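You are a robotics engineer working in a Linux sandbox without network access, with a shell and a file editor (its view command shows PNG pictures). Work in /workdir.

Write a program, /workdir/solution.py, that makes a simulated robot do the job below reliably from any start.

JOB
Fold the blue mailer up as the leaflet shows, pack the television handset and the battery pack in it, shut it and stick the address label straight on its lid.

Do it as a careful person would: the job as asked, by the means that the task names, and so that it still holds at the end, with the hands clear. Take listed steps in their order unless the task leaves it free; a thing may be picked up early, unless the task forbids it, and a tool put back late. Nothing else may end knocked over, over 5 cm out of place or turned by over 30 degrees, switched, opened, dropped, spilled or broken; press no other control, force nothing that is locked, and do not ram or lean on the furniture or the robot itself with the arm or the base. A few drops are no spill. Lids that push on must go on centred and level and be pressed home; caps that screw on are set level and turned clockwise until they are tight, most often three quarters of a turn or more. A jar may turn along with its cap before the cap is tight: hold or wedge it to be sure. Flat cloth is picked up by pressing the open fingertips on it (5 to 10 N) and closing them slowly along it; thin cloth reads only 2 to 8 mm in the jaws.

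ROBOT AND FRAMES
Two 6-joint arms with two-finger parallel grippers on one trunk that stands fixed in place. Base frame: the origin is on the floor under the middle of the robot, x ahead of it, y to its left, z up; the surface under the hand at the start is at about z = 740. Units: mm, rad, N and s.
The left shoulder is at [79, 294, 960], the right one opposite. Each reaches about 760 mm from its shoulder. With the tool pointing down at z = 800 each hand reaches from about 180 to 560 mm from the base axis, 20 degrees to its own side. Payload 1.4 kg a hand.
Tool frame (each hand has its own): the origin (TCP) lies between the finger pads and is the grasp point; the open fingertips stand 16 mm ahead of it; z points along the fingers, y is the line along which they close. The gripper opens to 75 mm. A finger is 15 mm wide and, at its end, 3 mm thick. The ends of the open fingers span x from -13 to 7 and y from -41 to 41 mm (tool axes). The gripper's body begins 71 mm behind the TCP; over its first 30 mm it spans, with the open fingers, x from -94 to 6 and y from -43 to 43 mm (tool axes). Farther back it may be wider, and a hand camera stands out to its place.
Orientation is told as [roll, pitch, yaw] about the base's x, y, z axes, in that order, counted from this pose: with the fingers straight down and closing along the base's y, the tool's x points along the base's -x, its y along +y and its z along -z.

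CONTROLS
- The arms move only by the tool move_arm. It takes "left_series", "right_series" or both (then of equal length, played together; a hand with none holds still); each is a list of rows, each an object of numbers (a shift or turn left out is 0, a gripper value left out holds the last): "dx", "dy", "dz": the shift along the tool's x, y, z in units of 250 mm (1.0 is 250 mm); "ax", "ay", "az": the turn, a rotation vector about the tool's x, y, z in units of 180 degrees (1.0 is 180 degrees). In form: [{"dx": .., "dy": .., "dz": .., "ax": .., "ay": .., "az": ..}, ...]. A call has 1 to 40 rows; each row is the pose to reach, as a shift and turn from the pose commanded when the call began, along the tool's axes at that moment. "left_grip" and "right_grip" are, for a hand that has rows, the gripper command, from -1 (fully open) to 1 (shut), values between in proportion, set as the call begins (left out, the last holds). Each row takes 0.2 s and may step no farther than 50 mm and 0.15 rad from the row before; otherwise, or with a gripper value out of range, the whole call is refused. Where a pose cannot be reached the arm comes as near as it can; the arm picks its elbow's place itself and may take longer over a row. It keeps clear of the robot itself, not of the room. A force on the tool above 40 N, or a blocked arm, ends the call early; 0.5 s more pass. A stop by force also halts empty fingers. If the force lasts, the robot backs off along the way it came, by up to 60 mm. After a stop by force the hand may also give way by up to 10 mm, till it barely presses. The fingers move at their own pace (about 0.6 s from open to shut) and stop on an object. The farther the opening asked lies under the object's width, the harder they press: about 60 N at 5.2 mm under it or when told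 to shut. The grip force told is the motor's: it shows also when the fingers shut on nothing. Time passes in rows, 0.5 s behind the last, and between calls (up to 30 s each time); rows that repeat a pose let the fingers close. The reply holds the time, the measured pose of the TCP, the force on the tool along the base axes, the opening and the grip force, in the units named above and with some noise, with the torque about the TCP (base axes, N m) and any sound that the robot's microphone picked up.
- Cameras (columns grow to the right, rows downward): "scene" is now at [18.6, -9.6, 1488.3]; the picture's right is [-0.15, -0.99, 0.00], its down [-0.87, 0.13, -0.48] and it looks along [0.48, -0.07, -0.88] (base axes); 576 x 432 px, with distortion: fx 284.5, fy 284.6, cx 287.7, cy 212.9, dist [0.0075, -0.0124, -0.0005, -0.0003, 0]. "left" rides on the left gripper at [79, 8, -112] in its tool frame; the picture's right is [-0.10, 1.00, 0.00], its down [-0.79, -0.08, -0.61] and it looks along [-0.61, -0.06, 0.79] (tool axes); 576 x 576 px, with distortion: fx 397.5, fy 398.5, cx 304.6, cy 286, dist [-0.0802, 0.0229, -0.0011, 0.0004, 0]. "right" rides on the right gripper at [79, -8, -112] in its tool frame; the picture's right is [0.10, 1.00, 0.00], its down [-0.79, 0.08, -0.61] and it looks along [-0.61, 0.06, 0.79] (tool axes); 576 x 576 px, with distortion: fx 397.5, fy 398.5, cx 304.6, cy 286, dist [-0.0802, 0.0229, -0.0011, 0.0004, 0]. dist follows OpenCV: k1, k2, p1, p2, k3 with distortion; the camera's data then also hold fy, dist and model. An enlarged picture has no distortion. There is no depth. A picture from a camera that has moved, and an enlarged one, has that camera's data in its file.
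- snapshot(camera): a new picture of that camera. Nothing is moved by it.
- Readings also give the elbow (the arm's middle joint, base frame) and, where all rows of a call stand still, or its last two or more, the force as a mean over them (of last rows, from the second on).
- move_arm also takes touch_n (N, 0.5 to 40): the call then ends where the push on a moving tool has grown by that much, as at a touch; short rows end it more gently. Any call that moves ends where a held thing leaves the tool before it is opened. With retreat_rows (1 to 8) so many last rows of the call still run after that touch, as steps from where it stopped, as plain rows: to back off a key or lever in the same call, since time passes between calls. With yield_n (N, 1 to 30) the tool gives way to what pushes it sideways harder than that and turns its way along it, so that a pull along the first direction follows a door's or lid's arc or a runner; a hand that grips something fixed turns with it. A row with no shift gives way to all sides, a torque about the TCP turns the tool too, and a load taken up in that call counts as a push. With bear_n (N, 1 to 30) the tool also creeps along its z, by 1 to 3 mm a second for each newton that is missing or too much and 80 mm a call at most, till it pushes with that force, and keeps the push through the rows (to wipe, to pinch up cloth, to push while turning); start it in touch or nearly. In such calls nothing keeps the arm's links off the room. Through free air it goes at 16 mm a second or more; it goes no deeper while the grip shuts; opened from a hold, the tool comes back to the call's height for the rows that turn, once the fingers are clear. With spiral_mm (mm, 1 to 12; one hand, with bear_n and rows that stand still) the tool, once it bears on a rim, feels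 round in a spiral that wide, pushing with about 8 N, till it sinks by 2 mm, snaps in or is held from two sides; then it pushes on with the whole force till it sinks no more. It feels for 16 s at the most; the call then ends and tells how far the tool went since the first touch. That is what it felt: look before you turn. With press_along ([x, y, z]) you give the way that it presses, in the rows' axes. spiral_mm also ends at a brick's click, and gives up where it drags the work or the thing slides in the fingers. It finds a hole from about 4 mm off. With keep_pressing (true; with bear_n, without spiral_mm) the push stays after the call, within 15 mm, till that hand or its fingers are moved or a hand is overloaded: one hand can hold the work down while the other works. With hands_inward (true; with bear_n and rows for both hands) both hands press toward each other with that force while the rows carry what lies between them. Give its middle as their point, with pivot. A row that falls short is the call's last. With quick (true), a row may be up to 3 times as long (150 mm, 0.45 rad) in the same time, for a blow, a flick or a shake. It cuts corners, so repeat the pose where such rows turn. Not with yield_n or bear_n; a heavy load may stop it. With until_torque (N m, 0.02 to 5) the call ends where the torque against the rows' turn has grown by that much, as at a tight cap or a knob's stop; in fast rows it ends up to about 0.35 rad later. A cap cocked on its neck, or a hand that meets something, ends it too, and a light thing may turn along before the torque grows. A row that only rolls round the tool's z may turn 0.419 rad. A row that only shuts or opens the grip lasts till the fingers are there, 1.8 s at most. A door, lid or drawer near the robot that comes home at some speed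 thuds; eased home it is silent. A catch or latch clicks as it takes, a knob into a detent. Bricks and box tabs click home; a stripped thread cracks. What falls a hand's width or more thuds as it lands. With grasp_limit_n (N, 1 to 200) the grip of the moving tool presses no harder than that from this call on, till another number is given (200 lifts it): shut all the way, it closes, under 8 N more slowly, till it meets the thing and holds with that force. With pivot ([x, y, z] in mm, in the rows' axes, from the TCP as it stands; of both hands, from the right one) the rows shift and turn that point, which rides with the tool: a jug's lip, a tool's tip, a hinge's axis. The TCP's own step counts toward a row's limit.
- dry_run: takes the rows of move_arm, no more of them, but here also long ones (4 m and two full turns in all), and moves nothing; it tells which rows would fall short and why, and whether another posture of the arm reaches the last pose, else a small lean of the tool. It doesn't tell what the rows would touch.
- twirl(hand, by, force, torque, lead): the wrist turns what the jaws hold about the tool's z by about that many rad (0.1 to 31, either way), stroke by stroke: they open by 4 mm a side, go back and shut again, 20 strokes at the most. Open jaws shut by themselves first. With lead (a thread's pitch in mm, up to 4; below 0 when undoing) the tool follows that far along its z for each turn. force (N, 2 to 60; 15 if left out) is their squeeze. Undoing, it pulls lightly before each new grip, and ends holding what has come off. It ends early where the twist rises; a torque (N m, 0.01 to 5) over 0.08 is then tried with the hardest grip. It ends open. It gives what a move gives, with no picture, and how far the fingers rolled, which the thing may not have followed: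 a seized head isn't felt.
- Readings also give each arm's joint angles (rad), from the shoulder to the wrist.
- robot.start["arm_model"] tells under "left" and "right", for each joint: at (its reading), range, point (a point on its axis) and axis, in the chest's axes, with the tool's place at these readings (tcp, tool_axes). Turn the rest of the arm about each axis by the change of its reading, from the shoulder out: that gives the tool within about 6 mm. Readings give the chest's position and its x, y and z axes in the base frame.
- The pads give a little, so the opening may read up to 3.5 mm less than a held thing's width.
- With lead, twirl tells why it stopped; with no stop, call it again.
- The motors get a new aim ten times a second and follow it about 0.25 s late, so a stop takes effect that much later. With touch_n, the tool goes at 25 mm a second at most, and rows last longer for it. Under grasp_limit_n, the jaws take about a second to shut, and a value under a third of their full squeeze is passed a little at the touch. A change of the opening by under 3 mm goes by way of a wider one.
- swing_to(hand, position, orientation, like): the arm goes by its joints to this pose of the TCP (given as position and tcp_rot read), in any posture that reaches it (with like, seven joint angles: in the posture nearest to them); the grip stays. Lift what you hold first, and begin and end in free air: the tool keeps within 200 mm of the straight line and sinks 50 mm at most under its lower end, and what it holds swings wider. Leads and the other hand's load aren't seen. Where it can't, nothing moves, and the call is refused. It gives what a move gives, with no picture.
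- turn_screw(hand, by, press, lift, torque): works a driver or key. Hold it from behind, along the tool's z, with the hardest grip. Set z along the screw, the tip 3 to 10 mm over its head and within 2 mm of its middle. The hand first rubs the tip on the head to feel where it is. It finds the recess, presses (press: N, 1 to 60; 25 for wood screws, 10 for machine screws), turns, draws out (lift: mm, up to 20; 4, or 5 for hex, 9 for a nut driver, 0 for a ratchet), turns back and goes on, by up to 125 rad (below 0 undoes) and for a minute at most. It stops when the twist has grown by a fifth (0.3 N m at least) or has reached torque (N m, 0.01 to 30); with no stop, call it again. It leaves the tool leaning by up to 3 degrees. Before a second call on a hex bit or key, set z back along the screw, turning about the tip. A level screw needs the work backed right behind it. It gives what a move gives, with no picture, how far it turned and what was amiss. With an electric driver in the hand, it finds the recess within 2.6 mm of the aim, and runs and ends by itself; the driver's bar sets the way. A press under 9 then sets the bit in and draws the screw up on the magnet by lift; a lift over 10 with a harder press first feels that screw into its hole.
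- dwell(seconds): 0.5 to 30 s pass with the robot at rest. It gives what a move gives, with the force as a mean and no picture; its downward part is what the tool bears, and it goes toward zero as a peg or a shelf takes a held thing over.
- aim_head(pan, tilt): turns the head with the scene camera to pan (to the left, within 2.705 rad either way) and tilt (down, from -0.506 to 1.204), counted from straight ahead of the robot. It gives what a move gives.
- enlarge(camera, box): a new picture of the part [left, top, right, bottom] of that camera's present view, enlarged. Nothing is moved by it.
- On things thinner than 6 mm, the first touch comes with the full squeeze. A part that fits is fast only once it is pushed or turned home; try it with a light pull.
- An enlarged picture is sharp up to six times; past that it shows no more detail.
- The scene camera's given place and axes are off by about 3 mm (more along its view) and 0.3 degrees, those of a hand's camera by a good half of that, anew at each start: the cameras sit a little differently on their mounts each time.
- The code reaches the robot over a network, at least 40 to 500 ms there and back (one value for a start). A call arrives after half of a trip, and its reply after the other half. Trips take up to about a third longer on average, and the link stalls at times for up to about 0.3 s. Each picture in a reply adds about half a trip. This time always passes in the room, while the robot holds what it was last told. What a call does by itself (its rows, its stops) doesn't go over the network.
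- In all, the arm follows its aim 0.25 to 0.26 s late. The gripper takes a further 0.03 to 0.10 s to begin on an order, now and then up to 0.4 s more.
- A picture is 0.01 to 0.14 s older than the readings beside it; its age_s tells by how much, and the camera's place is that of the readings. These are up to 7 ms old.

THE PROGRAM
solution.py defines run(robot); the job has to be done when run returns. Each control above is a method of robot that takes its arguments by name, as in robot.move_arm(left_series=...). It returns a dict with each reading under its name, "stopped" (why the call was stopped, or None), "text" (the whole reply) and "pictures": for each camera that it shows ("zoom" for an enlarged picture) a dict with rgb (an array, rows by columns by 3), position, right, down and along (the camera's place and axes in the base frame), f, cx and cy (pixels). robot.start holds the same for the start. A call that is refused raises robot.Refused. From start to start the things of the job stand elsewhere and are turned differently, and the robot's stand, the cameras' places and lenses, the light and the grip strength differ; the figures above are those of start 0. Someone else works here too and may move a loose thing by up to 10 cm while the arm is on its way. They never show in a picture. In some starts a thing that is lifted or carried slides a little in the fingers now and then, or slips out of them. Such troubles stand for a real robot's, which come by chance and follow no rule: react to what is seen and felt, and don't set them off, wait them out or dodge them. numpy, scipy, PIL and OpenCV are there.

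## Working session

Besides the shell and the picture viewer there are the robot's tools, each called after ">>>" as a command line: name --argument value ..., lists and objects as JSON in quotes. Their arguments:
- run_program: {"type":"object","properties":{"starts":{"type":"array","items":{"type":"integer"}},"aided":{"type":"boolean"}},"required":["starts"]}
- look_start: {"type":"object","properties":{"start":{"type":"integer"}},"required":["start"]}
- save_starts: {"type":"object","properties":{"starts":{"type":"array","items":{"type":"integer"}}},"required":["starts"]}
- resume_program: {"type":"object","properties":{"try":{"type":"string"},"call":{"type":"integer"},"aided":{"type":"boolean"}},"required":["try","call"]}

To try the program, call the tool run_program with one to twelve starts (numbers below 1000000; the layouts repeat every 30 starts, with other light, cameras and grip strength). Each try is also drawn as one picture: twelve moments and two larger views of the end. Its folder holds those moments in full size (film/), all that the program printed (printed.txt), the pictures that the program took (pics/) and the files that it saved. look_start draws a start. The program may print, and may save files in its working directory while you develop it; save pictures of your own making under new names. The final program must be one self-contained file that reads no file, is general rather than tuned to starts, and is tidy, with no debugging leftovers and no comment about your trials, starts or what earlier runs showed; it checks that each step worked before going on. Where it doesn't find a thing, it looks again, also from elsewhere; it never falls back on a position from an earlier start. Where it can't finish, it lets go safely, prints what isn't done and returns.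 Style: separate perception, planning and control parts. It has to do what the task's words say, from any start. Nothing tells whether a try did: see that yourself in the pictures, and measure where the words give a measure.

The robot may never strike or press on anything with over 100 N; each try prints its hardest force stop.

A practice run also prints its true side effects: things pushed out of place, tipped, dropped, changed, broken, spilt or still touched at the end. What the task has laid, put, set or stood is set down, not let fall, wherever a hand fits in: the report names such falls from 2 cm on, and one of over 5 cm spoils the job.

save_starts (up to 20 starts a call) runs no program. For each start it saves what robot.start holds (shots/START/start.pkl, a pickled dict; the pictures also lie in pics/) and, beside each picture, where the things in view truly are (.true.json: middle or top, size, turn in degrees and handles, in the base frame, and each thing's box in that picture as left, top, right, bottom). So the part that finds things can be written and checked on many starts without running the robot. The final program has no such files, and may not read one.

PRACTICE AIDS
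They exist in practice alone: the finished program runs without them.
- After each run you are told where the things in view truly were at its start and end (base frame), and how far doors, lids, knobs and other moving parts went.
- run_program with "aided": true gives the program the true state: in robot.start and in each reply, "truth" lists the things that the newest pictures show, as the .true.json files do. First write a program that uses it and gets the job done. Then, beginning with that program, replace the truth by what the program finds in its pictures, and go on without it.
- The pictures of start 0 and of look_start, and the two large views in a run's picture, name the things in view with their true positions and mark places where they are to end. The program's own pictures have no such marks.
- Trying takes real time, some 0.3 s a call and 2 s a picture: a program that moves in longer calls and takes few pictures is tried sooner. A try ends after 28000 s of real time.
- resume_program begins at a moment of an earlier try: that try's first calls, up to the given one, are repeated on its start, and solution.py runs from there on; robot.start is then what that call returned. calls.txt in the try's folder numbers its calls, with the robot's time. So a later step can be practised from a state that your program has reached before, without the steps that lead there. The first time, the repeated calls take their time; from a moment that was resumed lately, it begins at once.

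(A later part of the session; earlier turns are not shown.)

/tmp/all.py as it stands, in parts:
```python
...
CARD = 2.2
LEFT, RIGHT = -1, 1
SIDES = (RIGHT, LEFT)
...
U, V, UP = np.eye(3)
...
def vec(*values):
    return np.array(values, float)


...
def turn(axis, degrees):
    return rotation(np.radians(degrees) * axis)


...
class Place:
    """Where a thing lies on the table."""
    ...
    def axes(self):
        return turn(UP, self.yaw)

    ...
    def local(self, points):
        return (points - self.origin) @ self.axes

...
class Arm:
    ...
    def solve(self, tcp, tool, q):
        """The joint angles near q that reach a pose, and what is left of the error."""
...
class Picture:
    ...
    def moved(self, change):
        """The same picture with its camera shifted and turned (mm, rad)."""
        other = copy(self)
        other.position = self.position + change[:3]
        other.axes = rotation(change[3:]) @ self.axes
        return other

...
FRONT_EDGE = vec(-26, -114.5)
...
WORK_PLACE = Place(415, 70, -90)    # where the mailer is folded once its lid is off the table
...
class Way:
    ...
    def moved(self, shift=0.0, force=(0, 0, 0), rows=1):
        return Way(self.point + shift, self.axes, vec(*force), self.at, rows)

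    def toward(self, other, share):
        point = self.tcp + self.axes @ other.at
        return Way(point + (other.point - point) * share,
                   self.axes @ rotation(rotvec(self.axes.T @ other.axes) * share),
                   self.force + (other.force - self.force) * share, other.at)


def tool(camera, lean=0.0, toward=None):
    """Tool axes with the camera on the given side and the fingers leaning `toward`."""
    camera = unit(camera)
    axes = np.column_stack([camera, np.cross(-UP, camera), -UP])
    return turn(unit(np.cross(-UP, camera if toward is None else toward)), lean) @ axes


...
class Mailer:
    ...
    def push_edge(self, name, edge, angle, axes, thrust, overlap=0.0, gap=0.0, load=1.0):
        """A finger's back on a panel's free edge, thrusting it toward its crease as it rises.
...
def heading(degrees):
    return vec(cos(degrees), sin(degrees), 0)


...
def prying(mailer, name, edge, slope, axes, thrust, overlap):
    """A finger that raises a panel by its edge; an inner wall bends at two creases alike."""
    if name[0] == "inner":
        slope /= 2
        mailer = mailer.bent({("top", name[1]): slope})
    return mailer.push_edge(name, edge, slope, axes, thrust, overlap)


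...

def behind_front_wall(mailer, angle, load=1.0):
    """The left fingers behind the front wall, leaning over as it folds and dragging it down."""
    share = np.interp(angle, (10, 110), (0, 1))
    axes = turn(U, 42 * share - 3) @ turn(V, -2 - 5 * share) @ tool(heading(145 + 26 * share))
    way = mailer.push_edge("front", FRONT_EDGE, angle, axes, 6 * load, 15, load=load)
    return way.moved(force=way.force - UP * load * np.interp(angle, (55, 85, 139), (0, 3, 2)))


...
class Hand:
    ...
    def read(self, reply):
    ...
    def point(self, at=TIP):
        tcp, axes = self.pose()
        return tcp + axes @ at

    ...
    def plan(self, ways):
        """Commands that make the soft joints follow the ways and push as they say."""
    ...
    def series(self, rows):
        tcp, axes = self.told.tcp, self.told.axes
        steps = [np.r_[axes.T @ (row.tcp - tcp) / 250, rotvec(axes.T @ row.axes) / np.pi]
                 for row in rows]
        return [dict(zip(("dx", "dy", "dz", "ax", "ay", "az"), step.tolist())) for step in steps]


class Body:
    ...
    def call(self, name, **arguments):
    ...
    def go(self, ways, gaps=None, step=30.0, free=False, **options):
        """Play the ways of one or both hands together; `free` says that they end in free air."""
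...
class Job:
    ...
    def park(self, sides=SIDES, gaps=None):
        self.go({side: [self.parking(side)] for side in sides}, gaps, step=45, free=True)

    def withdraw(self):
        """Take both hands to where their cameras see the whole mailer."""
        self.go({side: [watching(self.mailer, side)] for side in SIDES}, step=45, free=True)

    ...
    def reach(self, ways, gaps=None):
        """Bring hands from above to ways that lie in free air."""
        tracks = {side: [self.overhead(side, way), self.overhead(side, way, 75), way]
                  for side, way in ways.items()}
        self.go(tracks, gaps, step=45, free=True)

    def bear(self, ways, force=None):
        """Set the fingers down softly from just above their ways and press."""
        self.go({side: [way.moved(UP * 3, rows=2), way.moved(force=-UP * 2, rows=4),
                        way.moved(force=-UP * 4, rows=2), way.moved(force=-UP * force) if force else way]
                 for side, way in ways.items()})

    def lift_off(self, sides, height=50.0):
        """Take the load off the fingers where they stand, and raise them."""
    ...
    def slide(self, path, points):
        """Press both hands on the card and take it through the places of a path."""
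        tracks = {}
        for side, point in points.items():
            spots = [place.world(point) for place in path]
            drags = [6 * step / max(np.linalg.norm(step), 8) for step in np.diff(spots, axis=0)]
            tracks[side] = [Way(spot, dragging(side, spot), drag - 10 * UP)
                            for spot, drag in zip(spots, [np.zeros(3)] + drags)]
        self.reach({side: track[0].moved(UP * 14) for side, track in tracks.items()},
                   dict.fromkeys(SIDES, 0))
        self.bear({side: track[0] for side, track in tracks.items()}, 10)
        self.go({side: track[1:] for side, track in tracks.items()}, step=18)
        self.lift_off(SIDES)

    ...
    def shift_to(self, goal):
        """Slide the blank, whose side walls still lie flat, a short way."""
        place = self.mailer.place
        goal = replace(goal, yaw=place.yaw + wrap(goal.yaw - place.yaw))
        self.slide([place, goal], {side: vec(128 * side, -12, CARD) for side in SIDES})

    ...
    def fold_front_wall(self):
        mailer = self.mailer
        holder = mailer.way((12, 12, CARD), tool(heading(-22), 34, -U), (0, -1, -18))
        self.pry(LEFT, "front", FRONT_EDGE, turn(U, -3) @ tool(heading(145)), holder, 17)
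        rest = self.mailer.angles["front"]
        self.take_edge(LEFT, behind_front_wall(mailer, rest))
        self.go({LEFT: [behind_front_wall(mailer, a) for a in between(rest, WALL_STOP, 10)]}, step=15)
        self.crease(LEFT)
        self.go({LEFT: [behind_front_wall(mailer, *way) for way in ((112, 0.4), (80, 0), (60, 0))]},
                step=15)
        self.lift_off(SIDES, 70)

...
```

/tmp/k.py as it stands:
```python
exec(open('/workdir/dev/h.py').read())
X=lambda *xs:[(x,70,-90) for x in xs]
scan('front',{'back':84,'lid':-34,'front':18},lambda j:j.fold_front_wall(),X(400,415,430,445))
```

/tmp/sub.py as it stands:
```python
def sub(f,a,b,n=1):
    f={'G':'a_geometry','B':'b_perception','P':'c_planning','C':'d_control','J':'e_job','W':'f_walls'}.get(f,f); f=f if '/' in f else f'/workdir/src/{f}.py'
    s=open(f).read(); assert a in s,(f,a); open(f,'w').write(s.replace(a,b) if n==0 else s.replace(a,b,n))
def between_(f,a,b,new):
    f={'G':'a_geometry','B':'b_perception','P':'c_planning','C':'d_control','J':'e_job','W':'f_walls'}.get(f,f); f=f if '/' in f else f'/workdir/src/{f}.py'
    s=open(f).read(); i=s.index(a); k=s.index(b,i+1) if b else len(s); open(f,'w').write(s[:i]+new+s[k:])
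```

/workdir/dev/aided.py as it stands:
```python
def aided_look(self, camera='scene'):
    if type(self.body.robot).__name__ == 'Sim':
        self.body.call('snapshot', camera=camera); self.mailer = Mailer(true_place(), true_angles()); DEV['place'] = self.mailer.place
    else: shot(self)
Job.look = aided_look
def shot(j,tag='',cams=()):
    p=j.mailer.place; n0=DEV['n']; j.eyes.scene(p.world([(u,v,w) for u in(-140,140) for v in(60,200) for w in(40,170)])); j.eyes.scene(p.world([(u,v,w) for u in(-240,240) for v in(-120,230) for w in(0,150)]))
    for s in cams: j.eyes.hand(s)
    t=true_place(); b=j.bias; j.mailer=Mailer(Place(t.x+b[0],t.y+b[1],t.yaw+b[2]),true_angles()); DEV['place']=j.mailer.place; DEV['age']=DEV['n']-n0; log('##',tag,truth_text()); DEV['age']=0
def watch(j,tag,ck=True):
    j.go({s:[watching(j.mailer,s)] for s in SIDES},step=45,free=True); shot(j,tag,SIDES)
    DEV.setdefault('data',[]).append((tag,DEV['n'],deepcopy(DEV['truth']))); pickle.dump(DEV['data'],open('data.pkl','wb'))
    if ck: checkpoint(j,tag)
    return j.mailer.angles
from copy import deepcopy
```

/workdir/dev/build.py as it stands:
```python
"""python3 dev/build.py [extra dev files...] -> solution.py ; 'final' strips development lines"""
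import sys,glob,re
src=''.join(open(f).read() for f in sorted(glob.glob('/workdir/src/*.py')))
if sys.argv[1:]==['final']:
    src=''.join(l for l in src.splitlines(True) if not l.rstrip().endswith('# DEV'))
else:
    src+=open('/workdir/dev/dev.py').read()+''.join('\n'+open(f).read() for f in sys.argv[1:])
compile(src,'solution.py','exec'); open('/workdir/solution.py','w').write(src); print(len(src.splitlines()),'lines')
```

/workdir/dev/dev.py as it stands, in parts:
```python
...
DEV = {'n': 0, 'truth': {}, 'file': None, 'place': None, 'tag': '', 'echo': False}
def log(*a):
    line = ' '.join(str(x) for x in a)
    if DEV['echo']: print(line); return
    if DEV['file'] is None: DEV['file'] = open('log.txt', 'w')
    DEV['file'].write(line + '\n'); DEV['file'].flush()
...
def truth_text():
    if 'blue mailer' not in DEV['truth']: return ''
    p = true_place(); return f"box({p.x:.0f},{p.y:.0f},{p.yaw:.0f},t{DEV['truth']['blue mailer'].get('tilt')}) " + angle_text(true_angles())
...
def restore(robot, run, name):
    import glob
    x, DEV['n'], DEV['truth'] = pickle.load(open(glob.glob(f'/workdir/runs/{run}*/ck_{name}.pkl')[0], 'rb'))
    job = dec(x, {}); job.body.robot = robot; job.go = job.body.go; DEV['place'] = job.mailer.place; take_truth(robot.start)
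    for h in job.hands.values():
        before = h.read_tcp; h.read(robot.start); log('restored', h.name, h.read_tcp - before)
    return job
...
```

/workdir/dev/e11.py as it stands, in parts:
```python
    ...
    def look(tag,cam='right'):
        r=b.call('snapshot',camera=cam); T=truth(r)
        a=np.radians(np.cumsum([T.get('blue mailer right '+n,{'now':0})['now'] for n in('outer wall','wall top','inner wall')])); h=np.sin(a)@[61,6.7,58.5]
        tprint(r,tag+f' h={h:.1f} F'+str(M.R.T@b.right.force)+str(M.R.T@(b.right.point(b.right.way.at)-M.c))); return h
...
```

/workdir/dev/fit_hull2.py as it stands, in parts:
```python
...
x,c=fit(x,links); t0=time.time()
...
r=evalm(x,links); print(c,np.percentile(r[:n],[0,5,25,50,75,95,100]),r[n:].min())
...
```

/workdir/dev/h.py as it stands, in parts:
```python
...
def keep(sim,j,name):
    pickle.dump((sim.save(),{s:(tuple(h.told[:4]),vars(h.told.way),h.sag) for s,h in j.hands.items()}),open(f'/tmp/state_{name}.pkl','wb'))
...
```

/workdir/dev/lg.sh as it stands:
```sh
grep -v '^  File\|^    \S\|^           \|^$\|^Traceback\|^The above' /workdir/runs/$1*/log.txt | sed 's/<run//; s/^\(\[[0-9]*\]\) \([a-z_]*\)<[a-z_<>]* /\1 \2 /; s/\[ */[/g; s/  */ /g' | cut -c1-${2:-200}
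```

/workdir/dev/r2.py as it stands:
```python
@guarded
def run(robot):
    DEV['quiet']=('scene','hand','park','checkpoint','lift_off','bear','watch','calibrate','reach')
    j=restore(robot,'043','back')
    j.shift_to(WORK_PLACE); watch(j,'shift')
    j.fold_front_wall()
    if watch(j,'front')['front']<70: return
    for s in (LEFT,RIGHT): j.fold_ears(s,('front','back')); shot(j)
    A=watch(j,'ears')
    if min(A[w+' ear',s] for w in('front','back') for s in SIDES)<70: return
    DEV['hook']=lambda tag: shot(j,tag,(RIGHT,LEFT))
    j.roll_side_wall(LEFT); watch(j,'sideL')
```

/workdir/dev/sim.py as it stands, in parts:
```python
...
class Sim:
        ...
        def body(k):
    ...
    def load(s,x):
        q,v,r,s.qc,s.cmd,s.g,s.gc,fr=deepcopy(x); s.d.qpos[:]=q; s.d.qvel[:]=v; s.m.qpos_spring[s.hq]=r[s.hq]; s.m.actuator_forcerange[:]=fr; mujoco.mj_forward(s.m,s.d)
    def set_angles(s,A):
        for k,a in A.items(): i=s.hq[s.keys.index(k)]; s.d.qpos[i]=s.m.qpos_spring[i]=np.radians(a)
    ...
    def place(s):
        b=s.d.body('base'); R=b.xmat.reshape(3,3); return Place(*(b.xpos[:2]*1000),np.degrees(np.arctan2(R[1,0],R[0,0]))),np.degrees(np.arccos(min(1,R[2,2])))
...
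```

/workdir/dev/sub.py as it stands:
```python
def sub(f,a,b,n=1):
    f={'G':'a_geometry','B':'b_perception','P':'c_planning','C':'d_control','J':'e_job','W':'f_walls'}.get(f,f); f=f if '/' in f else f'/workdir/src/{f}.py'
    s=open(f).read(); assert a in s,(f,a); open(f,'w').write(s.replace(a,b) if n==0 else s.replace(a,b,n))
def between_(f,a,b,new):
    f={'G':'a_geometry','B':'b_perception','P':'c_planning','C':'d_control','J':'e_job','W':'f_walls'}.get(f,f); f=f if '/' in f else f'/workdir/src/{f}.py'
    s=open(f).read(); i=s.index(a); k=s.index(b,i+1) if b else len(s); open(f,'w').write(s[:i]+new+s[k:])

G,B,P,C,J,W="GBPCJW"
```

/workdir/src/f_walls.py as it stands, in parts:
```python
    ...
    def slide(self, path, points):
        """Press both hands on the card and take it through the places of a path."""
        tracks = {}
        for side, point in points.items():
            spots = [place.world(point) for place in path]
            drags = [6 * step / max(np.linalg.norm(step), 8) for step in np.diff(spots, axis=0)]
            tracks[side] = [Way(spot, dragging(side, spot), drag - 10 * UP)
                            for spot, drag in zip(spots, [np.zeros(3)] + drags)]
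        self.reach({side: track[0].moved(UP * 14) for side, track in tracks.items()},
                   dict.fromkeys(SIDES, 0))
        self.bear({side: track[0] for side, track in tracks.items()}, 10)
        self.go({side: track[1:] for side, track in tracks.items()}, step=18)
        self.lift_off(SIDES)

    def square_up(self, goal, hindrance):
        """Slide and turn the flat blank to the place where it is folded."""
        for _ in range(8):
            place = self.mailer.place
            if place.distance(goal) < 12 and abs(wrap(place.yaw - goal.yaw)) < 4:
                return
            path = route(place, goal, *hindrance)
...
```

```bash
cd /workdir && cat dev/r3.py dev/fit_hull.py; python3 -c "
import pickle
d=pickle.load(open('runs/034_start15/dry.pkl','rb')); print(len(d)); 
for x in d[:4]: print(x[3][:420]); print()"
```

```text
@guarded
def run(robot):
    j=Job(robot); j.park(gaps={1:0,-1:0}); rng=np.random.default_rng(1); data=[]
    def pose(side):
        while True:
            c=rng.uniform(-175,35); d=rng.uniform(0,360); lean=rng.uniform(0,1)**1.5*60
            cam=heading(c-90)*(1,side,1) if 0 else vec(sin(c),-side*cos(c),0)
            tw=heading(d)
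            if tw[1]*side<-0.4 and lean>15: continue
            return tool(cam,lean,tw)
    def ok(side,ways):
        h=j.hands[side]; q=h.joints; Q=[]
        for w in ways:
            q,e=h.arm.solve(w.tcp,w.axes,q); Q.append(q)
            if e>1 or trunk_gap(w.tcp,w.axes)<10 or min((q-h.arm.low).min(),(h.arm.high-q).min())<.05: break
        return Q[:-1] if len(Q)<len(ways) else Q
    while len(data)<420:
        s=int(rng.choice(SIDES)); A=pose(s); B=pose(-s)
        pb=vec(rng.uniform(330,450),rng.uniform(-40,40),rng.uniform(720,820))
        d=unit(vec(rng.normal()*.9,-s,rng.normal()*.25)); tgt=pb+rng.normal(size=3)*(45,10,40)
        fixed=Way(pb,B); far=[Way(tgt+d*x,A) for x in np.arange(300,0,-9.)]
        hs,hb=j.hands[s],j.hands[-s]
        wa=[hs.way.toward(far[0],t) for t in(.3,.6)]+far
        wb=[hb.way.toward(fixed,t) for t in(.3,.6)]+[fixed]*len(far)
        Qa,Qb=ok(s,wa),ok(-s,wb[:3])
        if len(Qb)<3 or len(Qa)<24: continue
        n=len(Qa); R=lambda ws:[Row(v.tcp,v.axes,None,None,None) for v in ws[:n]]
        r=robot.dry_run(**{hs.name+'_series':hs.series(R(wa)),hb.name+'_series':hb.series(R(wb))})
        data.append((s,np.array(Qa),Qb[2],r['text']))
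        if len(data)<7: log(r['text'][:400])
    pickle.dump((data,robot.start['arm_model']),open('dry.pkl','wb'))
    # is the resting hand taken at its aim or where it stands?
    H=Way(vec(400,-35,742),tool(-V,26,V)); j.reach({RIGHT:H.moved(UP*14)}); out=[]
    for f in(0,20):
        if f: j.bear({RIGHT:H},f)
        h=j.hands[LEFT]
        for d in(vec(-1,.3,0),vec(0,1,0),vec(.6,1,0)):
            far=[Way(vec(400,0,760)+unit(d)*x,tool(V,6,-V)) for x in np.arange(170,0,-5.)]
            ws=[h.way.toward(far[0].moved(UP*100),t) for t in(.5,1)]+far
            r=robot.dry_run(left_series=h.series([Row(v.tcp,v.axes,None,None,None) for v in ws])); log(f,r['text'][:32],r['text'][-150:])
            out.append((ok(LEFT,ws),j.hands[RIGHT].joints,j.hands[RIGHT].told[:2],r['text']))
    pickle.dump(out,open('rest.pkl','wb')); j.lift_off([RIGHT])
exec(open('/workdir/dev/h.py').read())
import re
data,model=pickle.load(open(glob.glob('/workdir/runs/034*/dry.pkl')[0],'rb'))
arms={s:Arm(model[HAND_NAME[s]],vec(0,0,960)) for s in SIDES}
stops,frees=[],[]; kinds={}
for s,Qa,Qb,text in data:
    m=re.findall(r'(left|right) hand would fall short.*?\(row (\d+): ([^;]*); short by ([\d.]+) mm and ([\d.]+)',text)
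    k=tuple((h==HAND_NAME[s],why,int(r)>3) for h,r,why,*_ in m); kinds[k]=kinds.get(k,0)+1
    b=arms[-s].chain(Qb)
    if not m: frees+=[(s,arms[s].chain(q),b) for q in Qa[2::2]]
    elif k==((True,'the arm would meet the other arm',True),):
        r=int(m[0][1])-1; short=float(m[0][3]); stops.append((s,arms[s].chain(Qa[r]+(Qa[r-1]-Qa[r])*short/9),b))
        frees+=[(s,arms[s].chain(q),b) for q in Qa[max(2,r-8):r-1:2]]
print(kinds,len(stops),len(frees))
def dist(H,a,b):
    A=a[0]+H[:,:3]@a[1].T; B=b[0]+H[:,:3]@b[1].T
    return np.linalg.norm(A[:,None]-B[None],axis=2)-H[:,3][:,None]-H[:,3][None]
if __name__=='__main__':
    D=[dist(HULL,a,b) for s,a,b in stops]; d=np.array([x.min() for x in D]); print(np.percentile(d,[0,5,25,50,75,95,100]))
    P={}
    for x in D: P.setdefault(tuple(sorted(np.unravel_index(x.argmin(),x.shape))),[]).append(x.min())
    for k,v in sorted(P.items()): print(tuple(map(int,k)),len(v),np.percentile(v,[0,50,100]))
    print('free',np.percentile([dist(HULL,a,b).min() for s,a,b in frees],[0,1,5,25]))
2
(1, array([[-0.0079882 , -0.02784132,  1.97449777,  1.20147518,  1.56832375,
        -0.32108387],
       [ 0.08762458,  0.11115692,  2.03982866,  1.00382747,  1.56673538,
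        -0.53871381],
       [ 0.18381644,  0.33573887,  2.06169725,  0.76617058,  1.56668941,
        -0.86019589],
       [ 0.20981328,  0.34906085,  2.04719491,  0.76723767,  1.56611928,
        -0.83420473],
       [ 0.23523112,  0.36302181,  2.031561  ,  0.76878563,  1.56556452,
        -0.80879262],
       [ 0.26005759,  0.3775979 ,  2.01480185,  0.77083304,  1.5650259 ,
        -0.7839716 ],
       [ 0.28428358,  0.39276681,  1.99692268,  0.77339808,  1.56450371,
        -0.75975079],
       [ 0.30790321,  0.40850802,  1.97792743,  0.7764984 ,  1.56399812,
        -0.73613606],
       [ 0.3309136 ,  0.42480307,  1.95781836,  0.78015123,  1.56350919,
        -0.71313029],
       [ 0.35331459,  0.44163573,  1.93659581,  0.78437341,  1.56303689,
        -0.69073363],
       [ 0.3751085 ,  0.45899226,  1.91425784,  0.78918159,  1.56258111,
        -0.66894378],
       [ 0.3962998 ,  0.47686154,  1.89079981,  0.79459237,  1.56214165,
        -0.64775628],
       [ 0.4168949 ,  0.4952353 ,  1.86621404,  0.80062253,  1.56171826,
        -0.62716472],
       [ 0.43690186,  0.51410828,  1.84048935,  0.80728927,  1.56131063,
        -0.60716105],
       [ 0.45633019,  0.53347842,  1.81361052,  0.81461056,  1.5609184 ,
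        -0.58773577],
       [ 0.4751906 ,  0.55334711,  1.78555778,  0.82260543,  1.56054119,
        -0.56887818],
       [ 0.49349478,  0.57371944,  1.75630608,  0.83129442,  1.56017858,
        -0.5505766 ],
       [ 0.51125525,  0.5946045 ,  1.72582435,  0.84070004,  1.55983012,
        -0.53281851],
       [ 0.52848518,  0.6160158 ,  1.69407454,  0.85084731,  1.55949537,
        -0.51559077],
       [ 0.5451982 ,  0.6379717 ,  1.66101051,  0.86176444,  1.55917385,
        -0.49887974],
       [ 0.56140832,  0.66049605,  1.62657659,  0.87348364,  1.5588651 ,
        -0.48267145],
       [ 0.57712974,  0.68361896,  1.59070587,  0.88604203,  1.55856863,
        -0.46695168],
       [ 0.59237681,  0.70737782,  1.55331799,  0.8994829 ,  1.55828399,
        -0.45170611],
       [ 0.60716392,  0.7318186 ,  1.51431632,  0.91385717,  1.55801071,
        -0.43692035],
       [ 0.62150537,  0.75699756,  1.47358424,  0.92922541,  1.55774832,
        -0.42258011],
       [ 0.63541539,  0.78298365,  1.4309803 ,  0.94566032,  1.55749639,
        -0.40867118],
       [ 0.648908  ,  0.80986162,  1.38633157,  0.96325023,  1.55725446,
        -0.39517953],
       [ 0.66199703,  0.83773649,  1.3394245 ,  0.98210382,  1.55702212,
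        -0.38209136],
       [ 0.67469601,  0.86673983,  1.28999191,  1.00235678,  1.55679895,
        -0.36939313],
       [ 0.68701822,  0.89703902,  1.237694  ,  1.02418158,  1.55658456,
        -0.35707159],
       [ 0.6989766 ,  0.92885129,  1.18208958,  1.04780222,  1.55637855,
        -0.34511378],
       [ 0.71058376,  0.96246595,  1.12259046,  1.0735175 ,  1.55618057,
        -0.33350713],
       [ 0.72185195,  0.99828151,  1.05838554,  1.10173988,  1.55599024,
        -0.32223939],
       [ 0.73279307,  1.03687199,  0.98830506,  1.13306476,  1.55580725,
        -0.31129867],
       [ 0.74341865,  1.07911636,  0.91055567,  1.16840566,  1.55563126,
        -0.30067348],
       [ 0.75373986,  1.12648449,  0.82213522,  1.20929272,  1.55546197,
        -0.29035272]]), array([0.67891297, 1.01820228, 1.17114406, 0.97400905, 1.6165701 ,
       0.37268008]), 'right hand would fall short: row 17, 18, 19, 20, 21, 22, 23, 24, 25, 26, 27, 28, 29, 30, 31, 32, 33, 34, 35, 36 (row 17: the arm would meet the other arm; short by 7.0 mm and 0.0 rad; another posture of the arm reaches the last pose)')
Traceback (most recent call last):
  File "<string>", line 4, in <module>
    for x in d[:4]: print(x[3][:420]); print()
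                          ~^^^
KeyError: 3
```

```bash
cd /workdir && cat > dev/oracle.py <<'EOF'
ORA=[]
def oracle(j,side,way,other,d,span=(-42,96),step=6.):
    """margin (mm) by which `way` may be moved along d before the robot refuses"""
    hs,hb=j.hands[side],j.hands[-side]; xs=np.arange(*span,step)
    wa=[hs.way.toward(way.moved(d*xs[0]),t) for t in(.3,.6)]+[way.moved(d*x,way.force) for x in xs]
    wb=[hb.way.toward(other,t) for t in(.3,.6)]+[other]
    ra=None
    while ra is None and len(wa)>4:
        try: ra=hs.plan(wa)
        except Setback: wa=wa[:-3]
    try: rb=hb.plan(wb)
    except Setback: return -99,'reach'
    if ra is None: return -99,'reach'
    rb+=rb[-1:]*(len(ra)-3)
    text=j.body.robot.dry_run(**{hs.name+'_series':hs.series(ra),hb.name+'_series':hb.series(rb)})['text']
    Q=lambda h,rs:np.array([h.arm.solve(r.tcp,r.axes,r.goal)[0] for r in rs])
    ORA.append((side,Q(hs,ra),Q(hb,rb[2:3])[0],text)); pickle.dump(ORA,open('ora.pkl','wb'))
    m=re.findall(r'(left|right) hand would fall short: row ([\d, ]+)\(row (\d+): ([^;]*); short by ([\d.]+) mm',text)
    if not m: return round(xs[len(ra)-3]),'free'
    rows=[int(x) for x in m[0][1].replace(',',' ').split()]; first=len(ra)
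    if first not in rows: return round(xs[len(ra)-3]),'free*'
    while first-1 in rows: first-=1
    return (round(xs[first-3]-step/2) if first>2 else -99),m[0][0][0]+m[0][3][-9:]
EOF
cat > dev/r3.py <<'EOF'
@guarded
def run(robot):
    import itertools
    j=restore(robot,'044','shift'); P=Place(415,70,-90); d=P.axes@V
    m=Mailer(P,{'back':84,'lid':-34,'front':0})
    def bfw(up,angle,h,t,f,thrust):
        way=m.push_edge("front",vec(up,-114.5),angle,turn(U,f)@turn(V,-t)@tool(heading(h)),thrust,15*(angle>0))
        return way.moved(force=way.force-UP*np.interp(angle,(0,20,55,85,139),(3,0,0,3,2)))
    for uh,hh,lean in((12,-22,34),(30,-22,34),(12,0,30)):
        H=m.way((uh,12,CARD),tool(heading(hh),lean,-U),(0,-1,-18))
        for up in(-24,24):
            for h in(145,165,185):
                log((uh,hh,lean),up,h,'pry',[oracle(j,LEFT,bfw(up,0,h,t,-3,9.5),H,d) for t in(2,20,35)])
            for h,t in((171,7),(175,25)):
                log('     fold',h,t,[oracle(j,LEFT,bfw(up,a,h,t,f,6),H,d) for a,f in((45,12),(90,31),(115,39),(141,39))])
EOF
python3 dev/build.py dev/aided.py dev/oracle.py dev/r3.py
```

```text
1543 lines
```

>>> resume_program --try "044_start19" --call 120 --aided true

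```text
start 19: the program ran to its end; ended at 287 s after 102 calls; force stops 0; side effects: none; picture: runs/045_start19/film.png
truly, at the start (base frame, mm): blue mailer middle [344.0, -33.0, 741.0], turned -100.0 degrees; television handset middle [586.0, 404.0, 749.0], turned -23.0 degrees; blue mailer inside top [348.0, -34.0, 743.0], turned -100.0 degrees; battery pack middle [577.0, 236.0, 748.0], turned 178.0 degrees; address label middle [426.0, -299.0, 815.0], turned -80.0 degrees; blue mailer right outer wall middle [321.0, -160.0, 741.0], turned to -0.0 degrees (shut 90.0, open 0.0); blue mailer right front ear middle [241.0, -135.0, 741.0], turned to -0.0 degrees (shut 90.0, open 0.0); blue mailer right wall top middle [315.0, -193.0, 741.0], turned to 0.0 degrees (shut 90.0, open 0.0); blue mailer front wall middle [261.0, -18.0, 741.0], turned to -0.0 degrees (shut 90.0, open 0.0); blue mailer right back ear middle [405.0, -165.0, 741.0], turned to 0.0 degrees (shut 90.0, open 0.0); blue mailer right inner wall middle [310.0, -226.0, 741.0], turned to 0.0 degrees (shut 90.0, open 0.0); blue mailer back wall middle [427.0, -48.0, 741.0], turned to -0.0 degrees (shut 90.0, open 0.0); blue mailer left front ear middle [283.0, 98.0, 741.0], turned to -0.0 degrees (shut 90.0, open 0.0); blue mailer left inner wall middle [379.0, 160.0, 741.0], turned to 0.0 degrees (shut 90.0, open 0.0); blue mailer left wall top middle [373.0, 127.0, 741.0], turned to 0.0 degrees (shut 90.0, open 0.0); blue mailer left outer wall middle [367.0, 94.0, 741.0], turned to -0.0 degrees (shut 90.0, open 0.0)
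truly, at the end (base frame, mm): blue mailer middle [429.0, 70.0, 742.0], turned -88.0 degrees; television handset middle [586.0, 404.0, 749.0], turned -23.0 degrees; blue mailer inside top [433.0, 70.0, 743.0], turned -88.0 degrees; battery pack middle [577.0, 236.0, 748.0], turned 178.0 degrees; address label middle [426.0, -299.0, 815.0], turned -80.0 degrees; blue mailer left inner wall middle [421.0, 266.0, 742.0], turned to 0.0 degrees (shut 90.0, open 0.0); blue mailer right inner wall middle [437.0, -126.0, 742.0], turned to 0.0 degrees (shut 90.0, open 0.0); blue mailer left wall top middle [423.0, 233.0, 742.0], turned to 0.4 degrees (shut 90.0, open 0.0); blue mailer right wall top middle [435.0, -93.0, 742.0], turned to 0.5 degrees (shut 90.0, open 0.0); blue mailer right front ear middle [351.0, -52.0, 742.0], turned to 0.2 degrees (shut 90.0, open 0.0); blue mailer left outer wall middle [424.0, 199.0, 742.0], turned to 0.0 degrees (shut 90.0, open 0.0); blue mailer left front ear middle [341.0, 186.0, 742.0], turned to 0.2 degrees (shut 90.0, open 0.0); label feeder middle [465.0, -292.0, 777.0], turned -80.0 degrees; blue mailer right outer wall middle [434.0, -59.0, 741.0], turned to -0.0 degrees (shut 90.0, open 0.0); blue mailer left back ear middle [490.0, 191.0, 769.0], turned to -14.3 degrees (shut 90.0, open 0.0); blue mailer left lid wing middle [527.0, 183.0, 839.0], turned to 0.2 degrees (shut 90.0, open 0.0)
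truly, parts that move: blue mailer right outer wall turns from 90 (shut) to 0 (open) degrees: -0 at the start, -0 to -0 on the way, -0 at the end; blue mailer right front ear turns from 90 (shut) to 0 (open) degrees: -0 at the start, -0 to 0.2 on the way, 0.2 at the end; blue mailer right wall top turns from 90 (shut) to 0 (open) degrees: 0 at the start, 0 to 0.5 on the way, 0.5 at the end; blue mailer front wall turns from 90 (shut) to 0 (open) degrees: -0 at the start, -0 to -0 on the way, -0 at the end; blue mailer right back ear turns from 90 (shut) to 0 (open) degrees: 0 at the start, -14.4 to 0 on the way, -14.3 at the end; blue mailer right inner wall turns from 90 (shut) to 0 (open) degrees: 0 at the start, 0 to 0 on the way, 0 at the end; blue mailer back wall turns from 90 (shut) to 0 (open) degrees: -0 at the start, -0 to -0 on the way, -0 at the end; blue mailer left front ear turns from 90 (shut) to 0 (open) degrees: -0 at the start, -0 to 0.2 on the way, 0.2 at the end
```

```bash
cd /workdir && sh dev/lg.sh 045 230 | tr -d "'" ; cat runs/045*/log.txt | grep fold | tr -d "'"
```

```text
restored right [-0.2 0.3 0.4]
restored left [-0.1 0.6 -0.7]
(12, -22, 34) -24 145 pry [(-9, lother arm), (90, free), (90, free)]
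(12, -22, 34) -24 165 pry [(-27, lother arm), (45, lother arm), (90, free)]
(12, -22, 34) -24 185 pry [(-39, lother arm), (51, lother arm), (90, free)]
 fold 171 7 [(27, lother arm), (27, lother arm), (57, lother arm), (45, lother arm)]
 fold 175 25 [(90, free), (90, free), (90, free), (90, free)]
(12, -22, 34) 24 145 pry [(-21, lother arm), (9, lother arm), (69, lother arm)]
(12, -22, 34) 24 165 pry [(-39, lother arm), (-15, lother arm), (21, lother arm)]
(12, -22, 34) 24 185 pry [(90, free*), (-27, lother arm), (15, lother arm)]
 fold 171 7 [(-9, lother arm), (9, lother arm), (21, lother arm), (15, lother arm)]
 fold 175 25 [(27, lother arm), (27, lother arm), (39, lother arm), (57, lother arm)]
(30, -22, 34) -24 145 pry [(3, lother arm), (90, free), (90, free)]
(30, -22, 34) -24 165 pry [(-21, lother arm), (87, lother arm), (90, free)]
(30, -22, 34) -24 185 pry [(-27, lother arm), (81, lother arm), (90, free)]
 fold 171 7 [(51, lother arm), (45, lother arm), (87, lother arm), (90, free)]
 fold 175 25 [(90, free), (90, free), (90, free), (90, free)]
(30, -22, 34) 24 145 pry [(-21, lother arm), (27, lother arm), (90, free)]
(30, -22, 34) 24 165 pry [(-39, lother arm), (-3, lother arm), (51, lother arm)]
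(30, -22, 34) 24 185 pry [(90, free*), (-9, lother arm), (63, lother arm)]
 fold 171 7 [(-3, lother arm), (21, lother arm), (27, lother arm), (21, lother arm)]
 fold 175 25 [(33, lother arm), (33, lother arm), (69, lother arm), (90, free)]
(12, 0, 30) -24 145 pry [(-27, lother arm), (75, lother arm), (90, free)]
(12, 0, 30) -24 165 pry [(-39, lother arm), (15, lother arm), (75, lother arm)]
(12, 0, 30) -24 185 pry [(90, free*), (15, lother arm), (57, lother arm)]
 fold 171 7 [(-3, lother arm), (9, lother arm), (27, lother arm), (15, lother arm)]
 fold 175 25 [(27, lother arm), (39, lother arm), (75, lother arm), (90, free)]
(12, 0, 30) 24 145 pry [(-33, lother arm), (-21, lother arm), (45, lother arm)]
(12, 0, 30) 24 165 pry [(90, free*), (-39, lother arm), (3, lother arm)]
(12, 0, 30) 24 185 pry [(90, free*), (90, free*), (-15, lother arm)]
 fold 171 7 [(-27, lother arm), (-9, lother arm), (3, lother arm), (3, lother arm)]
 fold 175 25 [(15, lother arm), (9, lother arm), (27, lother arm), (33, lother arm)]
real time 127
     fold 171 7 [(27, lother arm), (27, lother arm), (57, lother arm), (45, lother arm)]
     fold 175 25 [(90, free), (90, free), (90, free), (90, free)]
     fold 171 7 [(-9, lother arm), (9, lother arm), (21, lother arm), (15, lother arm)]
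     fold 175 25 [(27, lother arm), (27, lother arm), (39, lother arm), (57, lother arm)]
     fold 171 7 [(51, lother arm), (45, lother arm), (87, lother arm), (90, free)]
     fold 175 25 [(90, free), (90, free), (90, free), (90, free)]
     fold 171 7 [(-3, lother arm), (21, lother arm), (27, lother arm), (21, lother arm)]
     fold 175 25 [(33, lother arm), (33, lother arm), (69, lother arm), (90, free)]
     fold 171 7 [(-3, lother arm), (9, lother arm), (27, lother arm), (15, lother arm)]
     fold 175 25 [(27, lother arm), (39, lother arm), (75, lother arm), (90, free)]
     fold 171 7 [(-27, lother arm), (-9, lother arm), (3, lother arm), (3, lother arm)]
     fold 175 25 [(15, lother arm), (9, lother arm), (27, lother arm), (33, lother arm)]
```

```bash
cd /workdir && cat > /tmp/e.py <<'EOF'
exec(open('/workdir/dev/sub.py').read())
sub(W,'mailer.way((12, 12, CARD), tool(heading(-22), 34, -U), (0, -1, -18))','mailer.way((16, 10, CARD), tool(heading(-14), 34, -U), (0, -1, -18))')
sub(W,'turn(U, -3) @ tool(heading(145)), holder, 17)','at_front_wall(0), holder, 17)')
between_(P,'def behind_front_wall(','    way = mailer.push_edge("front"','''def at_front_wall(angle):
    """The axes of the left hand at the front wall: it leans outward, and over as the wall folds."""
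    return turn(U, np.interp(angle, (10, 110), (-3, 39))) @ turn(V, -22) @ tool(heading(166))


def behind_front_wall(mailer, angle, load=1.0):
    """The left fingers behind the front wall, dragging it down as it folds."""
    axes = at_front_wall(angle)
''')
sub(W,'drags = [6 * step / max(np.linalg.norm(step), 8)','drags = [4 * step / max(np.linalg.norm(step), 20)')
sub(W,'drag - 10 * UP','drag - 12 * UP'); sub(W,'in tracks.items()}, 10)','in tracks.items()}, 12)')
EOF
python3 /tmp/e.py; python3 /tmp/k.py; cat > /tmp/t4.py <<'EOF'
exec(open('/workdir/dev/h.py').read())
DEV['quiet']+=('lift_off',)
sim=Sim(Place(398,70,-90),[]); j=Job(sim); j.park(gaps={1:0,-1:0}); sim.rec=True
sim.set_angles({'back':84,'lid':-35,('wing',RIGHT):22}); sim.run(.5,None); j.look()
j.shift_to(WORK_PLACE); j.withdraw(); j.look()
j.fold_front_wall(); j.withdraw(); j.look(); keep(sim,j,'front')
EOF
python3 /tmp/t4.py | cut -c1-220
```

```text
front (400, 70, -90):   | (415, 70, -90):   | (430, 70, -90):   | (445, 70, -90):  
[1] park<<module> t=2 |r[ 250 -331  245] F[ 1  1 -4] g-0 |l[250 330 245] F[7 0 4] g-0 box(398,70,-90,t0)
[2] aided_look<<module> B=83 L=-36 Rw=22
[5] slide<shift_to t=11 |r[127 -11   4] F[  3 -13  18] g-0 |l[-128  -10    4] F[  0 -14  21] g-0    L.f-0>outerL:21 R.f+0>outerR:19
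[7] withdraw<<module> t=17 |r[231 -38 132] F[ 2  8 -1] g-0 |l[-232  -39  131] F[ 5 -8  0] g-0
[8] aided_look<<module>
[12] stroke<pry t=30 |l[ -22 -118    3] F[ -3 -16   5] g-0 box(399,70,-90,t0)   L.f+0>front:10 L.f-0>table:10 R.f-0>base0:23
[13] stroke<pry t=34 |l[ -5 -52  58] F[ 1  0 -2] g-0 box(400,70,-90,t0) F=13   L.f+0>front:10 R.f-0>base0:23
[14] stroke<pry t=36 |l[ -22 -132   14] F[-1  1  4] g-0    R.f-0>base0:22
[17] stroke<pry t=40 |l[ -22 -121    3] F[ -4 -14   6] g-0    L.f+0>front:4 L.f+1>front:4 L.f-0>table:7 R.f-0>base0:22
[18] stroke<pry t=46 |l[-20 -88  44] F[ -3 -12   3] g-0 F=64   L.f+0>front:8 L.f+1>front:3 L.f-0>table:2 R.f-0>base0:22
[19] stroke<pry t=47 |l[ -15 -134   17] F[ 3  5 -2] g-0 F=30   L.f+0>front:12 R.f-0>base0:22
[21] take_edge<fold_front_wall t=49 |l[ -13 -129   19] F[ 4  6 -3] g-0    R.f-0>base0:22
[22] take_edge<fold_front_wall t=51 |r[12  8  6] F[-1  2 21] g-0 |l[ -10 -112   23] F[ -4 -13   7] g-0 box(401,70,-90,t0)   L.f+0>front:9 R.f-0>base0:23
[23] fold_front_wall<<module> t=54 |l[-11 -25  35] F[ -2 -11  15] g-0 box(401,70,-91,t0) F=135   L.f+0>front:12 L.f-0>front:7 R.f-0>base0:23
[24] crease<fold_front_wall t=61 |l[-12 -25  33] F[-1 -9 12] g-0 box(402,70,-91,t0)   L.f+0>front:6 L.f-0>front:7 R.f-0>base0:22
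[25] crease<fold_front_wall t=67 box(403,70,-91,t0)   L.f+0>front:5 L.f-0>front:5 R.f-0>base0:23
[26] fold_front_wall<<module> t=69 |l[-14 -89  42] F[-2 -3 -2] g-0 F=83   L.f+0>front:8 L.f-0>front:5 R.f-0>base0:23
[28] withdraw<<module> t=76 |r[231 -38 132] F[ 2  8 -1] g-0 |l[-232  -40  130] F[ 4 -8  0] g-0
[29] aided_look<<module>
```

```bash
cd /workdir && cat > /tmp/e.py <<'EOF'
exec(open('/workdir/dev/sub.py').read())
sub(W,'drags = [4 * step / max(np.linalg.norm(step), 20)','drags = [3 * step / max(np.linalg.norm(step), 20)')
sub(W,'drag - 12 * UP','drag - 10 * UP'); sub(W,'in tracks.items()}, 12)','in tracks.items()}, 10)')
sub(W,'''step=18)
        self.lift_off(SIDES)''','''step=18)
        for _ in range(4):
            lags = {side: (track[-1].point - self.hands[side].point()) * (1, 1, 0)
                    for side, track in tracks.items()}
            if max(map(np.linalg.norm, lags.values())) < 5:
                break
            self.go({side: [self.hands[side].way.moved(lag, self.hands[side].way.force, 2)]
                     for side, lag in lags.items()})
        self.lift_off(SIDES)''')
EOF
python3 /tmp/e.py; python3 /tmp/t4.py | cut -c1-220 | sed -n 3,8p; python3 dev/build.py dev/aided.py dev/r2.py
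```

```text
[5] slide<shift_to t=11 |r[127 -12   4] F[  3 -13  17] g-0 |l[-128  -11    4] F[  0 -13  19] g-0    L.f-0>outerL:19 R.f+0>outerR:17
[6] slide<shift_to t=12 |r[127  -9   4] F[  3 -14  18] g-0 |l[-128   -8    4] F[  0 -14  21] g-0 box(399,70,-90,t0)   L.f+0>outerL:3 L.f-0>outerL:21 R.f+0>outerR:18 R.f-0>outerR:2
[7] slide<shift_to t=14 |r[127  -7   4] F[  3 -16  20] g-0 |l[-128   -7    4] F[  0 -15  23] g-0    L.f+0>outerL:8 L.f-0>outerL:18 R.f+0>outerR:16 R.f-0>outerR:7
[8] slide<shift_to t=15 |r[127  -5   4] F[  2 -17  20] g-0 |l[-128   -5    4] F[  0 -16  24] g-0 box(400,70,-90,t0)   L.f+0>outerL:12 L.f-0>outerL:15 R.f+0>outerR:13 R.f-0>outerR:11
[9] slide<shift_to t=16 |r[127  -3   4] F[  2 -18  21] g-0 |l[-128   -3    4] F[  0 -16  24] g-0 box(401,70,-90,t0)   L.f+0>outerL:14 L.f-0>outerL:13 R.f+0>outerR:11 R.f-0>outerR:13
[11] withdraw<<module> t=23 |r[231 -38 132] F[ 2  8 -1] g-0 |l[-232  -39  131] F[ 5 -8  0] g-0 box(400,70,-90,t0)
1527 lines
```

>>> resume_program --try "043_start19" --call 110 --aided true

```text
start 19: the program ran to its end; ended at 326 s after 52 calls; force stops 0; side effects: order is still touched; picture: runs/046_start19/film.png
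truly, at the start (base frame, mm): blue mailer middle [344.0, -33.0, 741.0], turned -100.0 degrees; television handset middle [586.0, 404.0, 749.0], turned -23.0 degrees; blue mailer inside top [348.0, -34.0, 743.0], turned -100.0 degrees; battery pack middle [577.0, 236.0, 748.0], turned 178.0 degrees; address label middle [426.0, -299.0, 815.0], turned -80.0 degrees; blue mailer right outer wall middle [321.0, -160.0, 741.0], turned to -0.0 degrees (shut 90.0, open 0.0); blue mailer right front ear middle [241.0, -135.0, 741.0], turned to -0.0 degrees (shut 90.0, open 0.0); blue mailer right wall top middle [315.0, -193.0, 741.0], turned to 0.0 degrees (shut 90.0, open 0.0); blue mailer front wall middle [261.0, -18.0, 741.0], turned to -0.0 degrees (shut 90.0, open 0.0); blue mailer right back ear middle [405.0, -165.0, 741.0], turned to 0.0 degrees (shut 90.0, open 0.0); blue mailer right inner wall middle [310.0, -226.0, 741.0], turned to 0.0 degrees (shut 90.0, open 0.0); blue mailer back wall middle [427.0, -48.0, 741.0], turned to -0.0 degrees (shut 90.0, open 0.0); blue mailer left front ear middle [283.0, 98.0, 741.0], turned to -0.0 degrees (shut 90.0, open 0.0); blue mailer left inner wall middle [379.0, 160.0, 741.0], turned to 0.0 degrees (shut 90.0, open 0.0); blue mailer left wall top middle [373.0, 127.0, 741.0], turned to 0.0 degrees (shut 90.0, open 0.0); blue mailer left outer wall middle [367.0, 94.0, 741.0], turned to -0.0 degrees (shut 90.0, open 0.0)
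truly, at the end (base frame, mm): blue mailer middle [437.0, 72.0, 741.0], turned -94.0 degrees; television handset middle [586.0, 404.0, 749.0], turned -23.0 degrees; blue mailer inside top [441.0, 72.0, 743.0], turned -94.0 degrees; battery pack middle [577.0, 236.0, 748.0], turned 178.0 degrees; address label middle [426.0, -299.0, 815.0], turned -80.0 degrees; blue mailer back wall middle [497.0, 67.0, 771.0], turned to 77.3 degrees (shut 90.0, open 0.0); blue mailer front wall middle [353.0, 78.0, 742.0], turned to 0.4 degrees (shut 90.0, open 0.0); blue mailer right outer wall middle [427.0, -57.0, 742.0], turned to 0.9 degrees (shut 90.0, open 0.0); blue mailer right back ear middle [493.0, -51.0, 769.0], turned to -14.3 degrees (shut 90.0, open 0.0); blue mailer left front ear middle [363.0, 197.0, 742.0], turned to 0.2 degrees (shut 90.0, open 0.0); blue mailer right front ear middle [344.0, -40.0, 742.0], turned to 0.8 degrees (shut 90.0, open 0.0); blue mailer lid middle [542.0, 64.0, 836.0], turned to -34.7 degrees (shut 90.0, open 0.0); blue mailer right wall top middle [424.0, -90.0, 742.0], turned to 0.1 degrees (shut 90.0, open 0.0); blue mailer right lid wing middle [528.0, -43.0, 844.0], turned to 25.0 degrees (shut 90.0, open 0.0); blue mailer left back ear middle [512.0, 184.0, 769.0], turned to -14.3 degrees (shut 90.0, open 0.0); blue mailer left outer wall middle [447.0, 201.0, 742.0], turned to 0.1 degrees (shut 90.0, open 0.0)
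truly, parts that move: blue mailer right outer wall turns from 90 (shut) to 0 (open) degrees: -0 at the start, -0.1 to 0.9 on the way, 0.9 at the end; blue mailer right front ear turns from 90 (shut) to 0 (open) degrees: -0 at the start, -0 to 0.8 on the way, 0.8 at the end; blue mailer right wall top turns from 90 (shut) to 0 (open) degrees: 0 at the start, 0 to 0.6 on the way, 0.1 at the end; blue mailer front wall turns from 90 (shut) to 0 (open) degrees: -0 at the start, -0 to 0.5 on the way, 0.4 at the end; blue mailer right back ear turns from 90 (shut) to 0 (open) degrees: 0 at the start, -14.4 to 0 on the way, -14.3 at the end; blue mailer right inner wall turns from 90 (shut) to 0 (open) degrees: 0 at the start, 0 to 0 on the way, -0 at the end; blue mailer back wall turns from 90 (shut) to 0 (open) degrees: -0 at the start, -0 to 80.8 on the way, 77.3 at the end; blue mailer left front ear turns from 90 (shut) to 0 (open) degrees: -0 at the start, -0 to 0.2 on the way, 0.2 at the end
ck shift 124
EXC Setback('an edge of the card keeps slipping off the finger')
```

```bash
cd /workdir && sh dev/lg.sh 046 230
```

```text
restored right [-0.5 0. -0.7]
restored left [0.1 -0.6 -0.1]
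[113] slide t=232 |r[133 -2 1] F[0 -8 13] g0 |l[-129 -9 0] F[-1 -9 15] g0 box(410,72,-89,t0) Rbe=-14 Lbe=-14
[114] slide t=233 |r[133 4 0] F[2 -9 15] g0 |l[-129 -4 0] F[-2 -10 15] g0 box(415,72,-89,t0)
[115] slide t=235 |r[133 7 1] F[3 -9 16] g0 |l[-128 0 0] F[-1 -9 17] g0 box(418,72,-89,t0)
[116] slide t=236
[117] slide t=237 |l[-128 1 -1] F[-2 -11 19] g0
## shift box(419,72,-89,t0) B=84? L=-34? Rbe=-14? Rw=25? Lbe=-14
=== checkpoint shift at call 124
[128] stroke t=260 |r[20 7 -1] F[0 1 20] g0 |l[-26 -109 2] F[-3 -10 3] g0 box(423,72,-90,t0) B=79 Rw=25
[129] stroke t=265 |l[-6 -48 58] F[0 -1 -1] g0
[130] stroke t=266 |l[-22 -133 13] F[0 1 3] g0
## box(423,72,-90,t0) B=79 L=-34 Rbe=-14 Rw=25 Lbe=-14
[134] stroke t=272 |r[20 6 -1] F[0 1 19] g0 |l[-24 -109 1] F[-2 -12 2] g0 box(427,72,-91,t0)
[135] stroke t=276 |l[-5 -47 58] F[1 -2 -2] g0
[136] stroke t=278 |l[-24 -132 14] F[0 1 1] g0
## box(427,72,-91,t0) B=79 L=-34 Rbe=-14 Rw=25 Lbe=-14
[140] stroke t=284 |r[20 6 -1] F[1 2 20] g0 |l[-24 -108 1] F[-1 -12 2] g0 box(432,72,-93,t0) B=78
[141] stroke t=288 |l[-8 -46 58] F[-1 -2 -2] g0
[142] stroke t=290 |l[-22 -133 14] F[-1 0 2] g0
## box(432,72,-93,t0) B=78 L=-34 Rbe=-14 Rw=25 Lbe=-14
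[146] stroke t=296 |l[-23 -112 2] F[-1 -13 2] g0 box(433,72,-93,t0) L=-35
[147] stroke t=300 |l[-7 -45 59] F[0 -1 -2] g0
[148] stroke t=302 |l[-23 -134 14] F[-1 -1 2] g0
## box(433,72,-93,t0) B=78 L=-35 Rbe=-14 Rw=25 Lbe=-14
[152] stroke t=307 |l[-24 -112 1] F[-1 -13 3] g0 box(434,72,-94,t0)
[153] stroke t=312 |l[-7 -45 59] F[1 1 -3] g0
[154] stroke t=313 |l[-23 -131 13] F[0 1 2] g0
## box(434,72,-94,t0) B=78 L=-35 Rbe=-14 Rw=25 Lbe=-14
[158] stroke t=319 |r[20 3 -1] F[1 1 19] g0 |l[-22 -111 1] F[-1 -11 2] g0 box(436,72,-94,t0) B=77
[159] stroke t=324 |l[-8 -44 60] F[0 -3 -2] g0 box(437,72,-94,t0)
[160] stroke t=325 |l[-24 -134 14] F[1 2 0] g0
## box(437,72,-94,t0) B=77 L=-35 Rbe=-14 Rw=25 Lbe=-14
 ~^^^^^^^
_path>.Setback: an edge of the card keeps slipping off the finger
real time 196
```

```bash
cd /workdir && cat > dev/r4.py <<'EOF'
def peek(j,side,tag,half=60):
    h=j.hands[side]; c={LEFT:(262,222),RIGHT:(296,222)}[side]
    j.body.call('enlarge',camera=h.name,box=[c[0]-half,c[1]-half,c[0]+half,c[1]+half])
    P=j.mailer.place; log('   ',tag,P.local(h.point(h.way.at)).round(1),(h.force@P.axes).round(),truth_text())
@guarded
def run(robot):
    DEV['quiet']=('scene','hand','park','checkpoint','lift_off','bear','watch','calibrate','reach','peek','run')
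    j=restore(robot,'046','shift'); m=j.mailer
    holder=m.way((10,8,CARD),tool(heading(-14),27,-U),(0,-1,-18)); inward=m.place.axes@V
    for k,axes in enumerate((at_front_wall(0),turn(U,8)@turn(V,-22)@tool(heading(166)))):
        m=j.mailer
        out=prying(m,'front',FRONT_EDGE,0,axes,0,0).moved(-11*inward-UP)
        if k==0:
            j.reach({LEFT:out.moved(UP*14),RIGHT:holder.moved(UP*14)},dict.fromkeys(SIDES,0)); j.bear({RIGHT:holder})
        j.bear({LEFT:out},4); peek(j,LEFT,'down')
        w=lambda a:prying(m,'front',FRONT_EDGE,a,axes,7.5,0)
        j.go({LEFT:[w(0).moved(force=w(0).force+2*inward-3*UP,rows=6)]}); peek(j,LEFT,'press')
        j.go({LEFT:[replace(w(0),rows=4)]}); peek(j,LEFT,'ease')
        for a in(3,7,14):
            j.go({LEFT:[replace(w(a),rows=3)]}); peek(j,LEFT,a)
        j.go({LEFT:[w(20).moved(-4*inward),w(0).moved(-14*inward+12*UP)]}); shot(j)
    j.lift_off(SIDES)
EOF
python3 dev/build.py dev/aided.py dev/r4.py
```

```text
1537 lines
```

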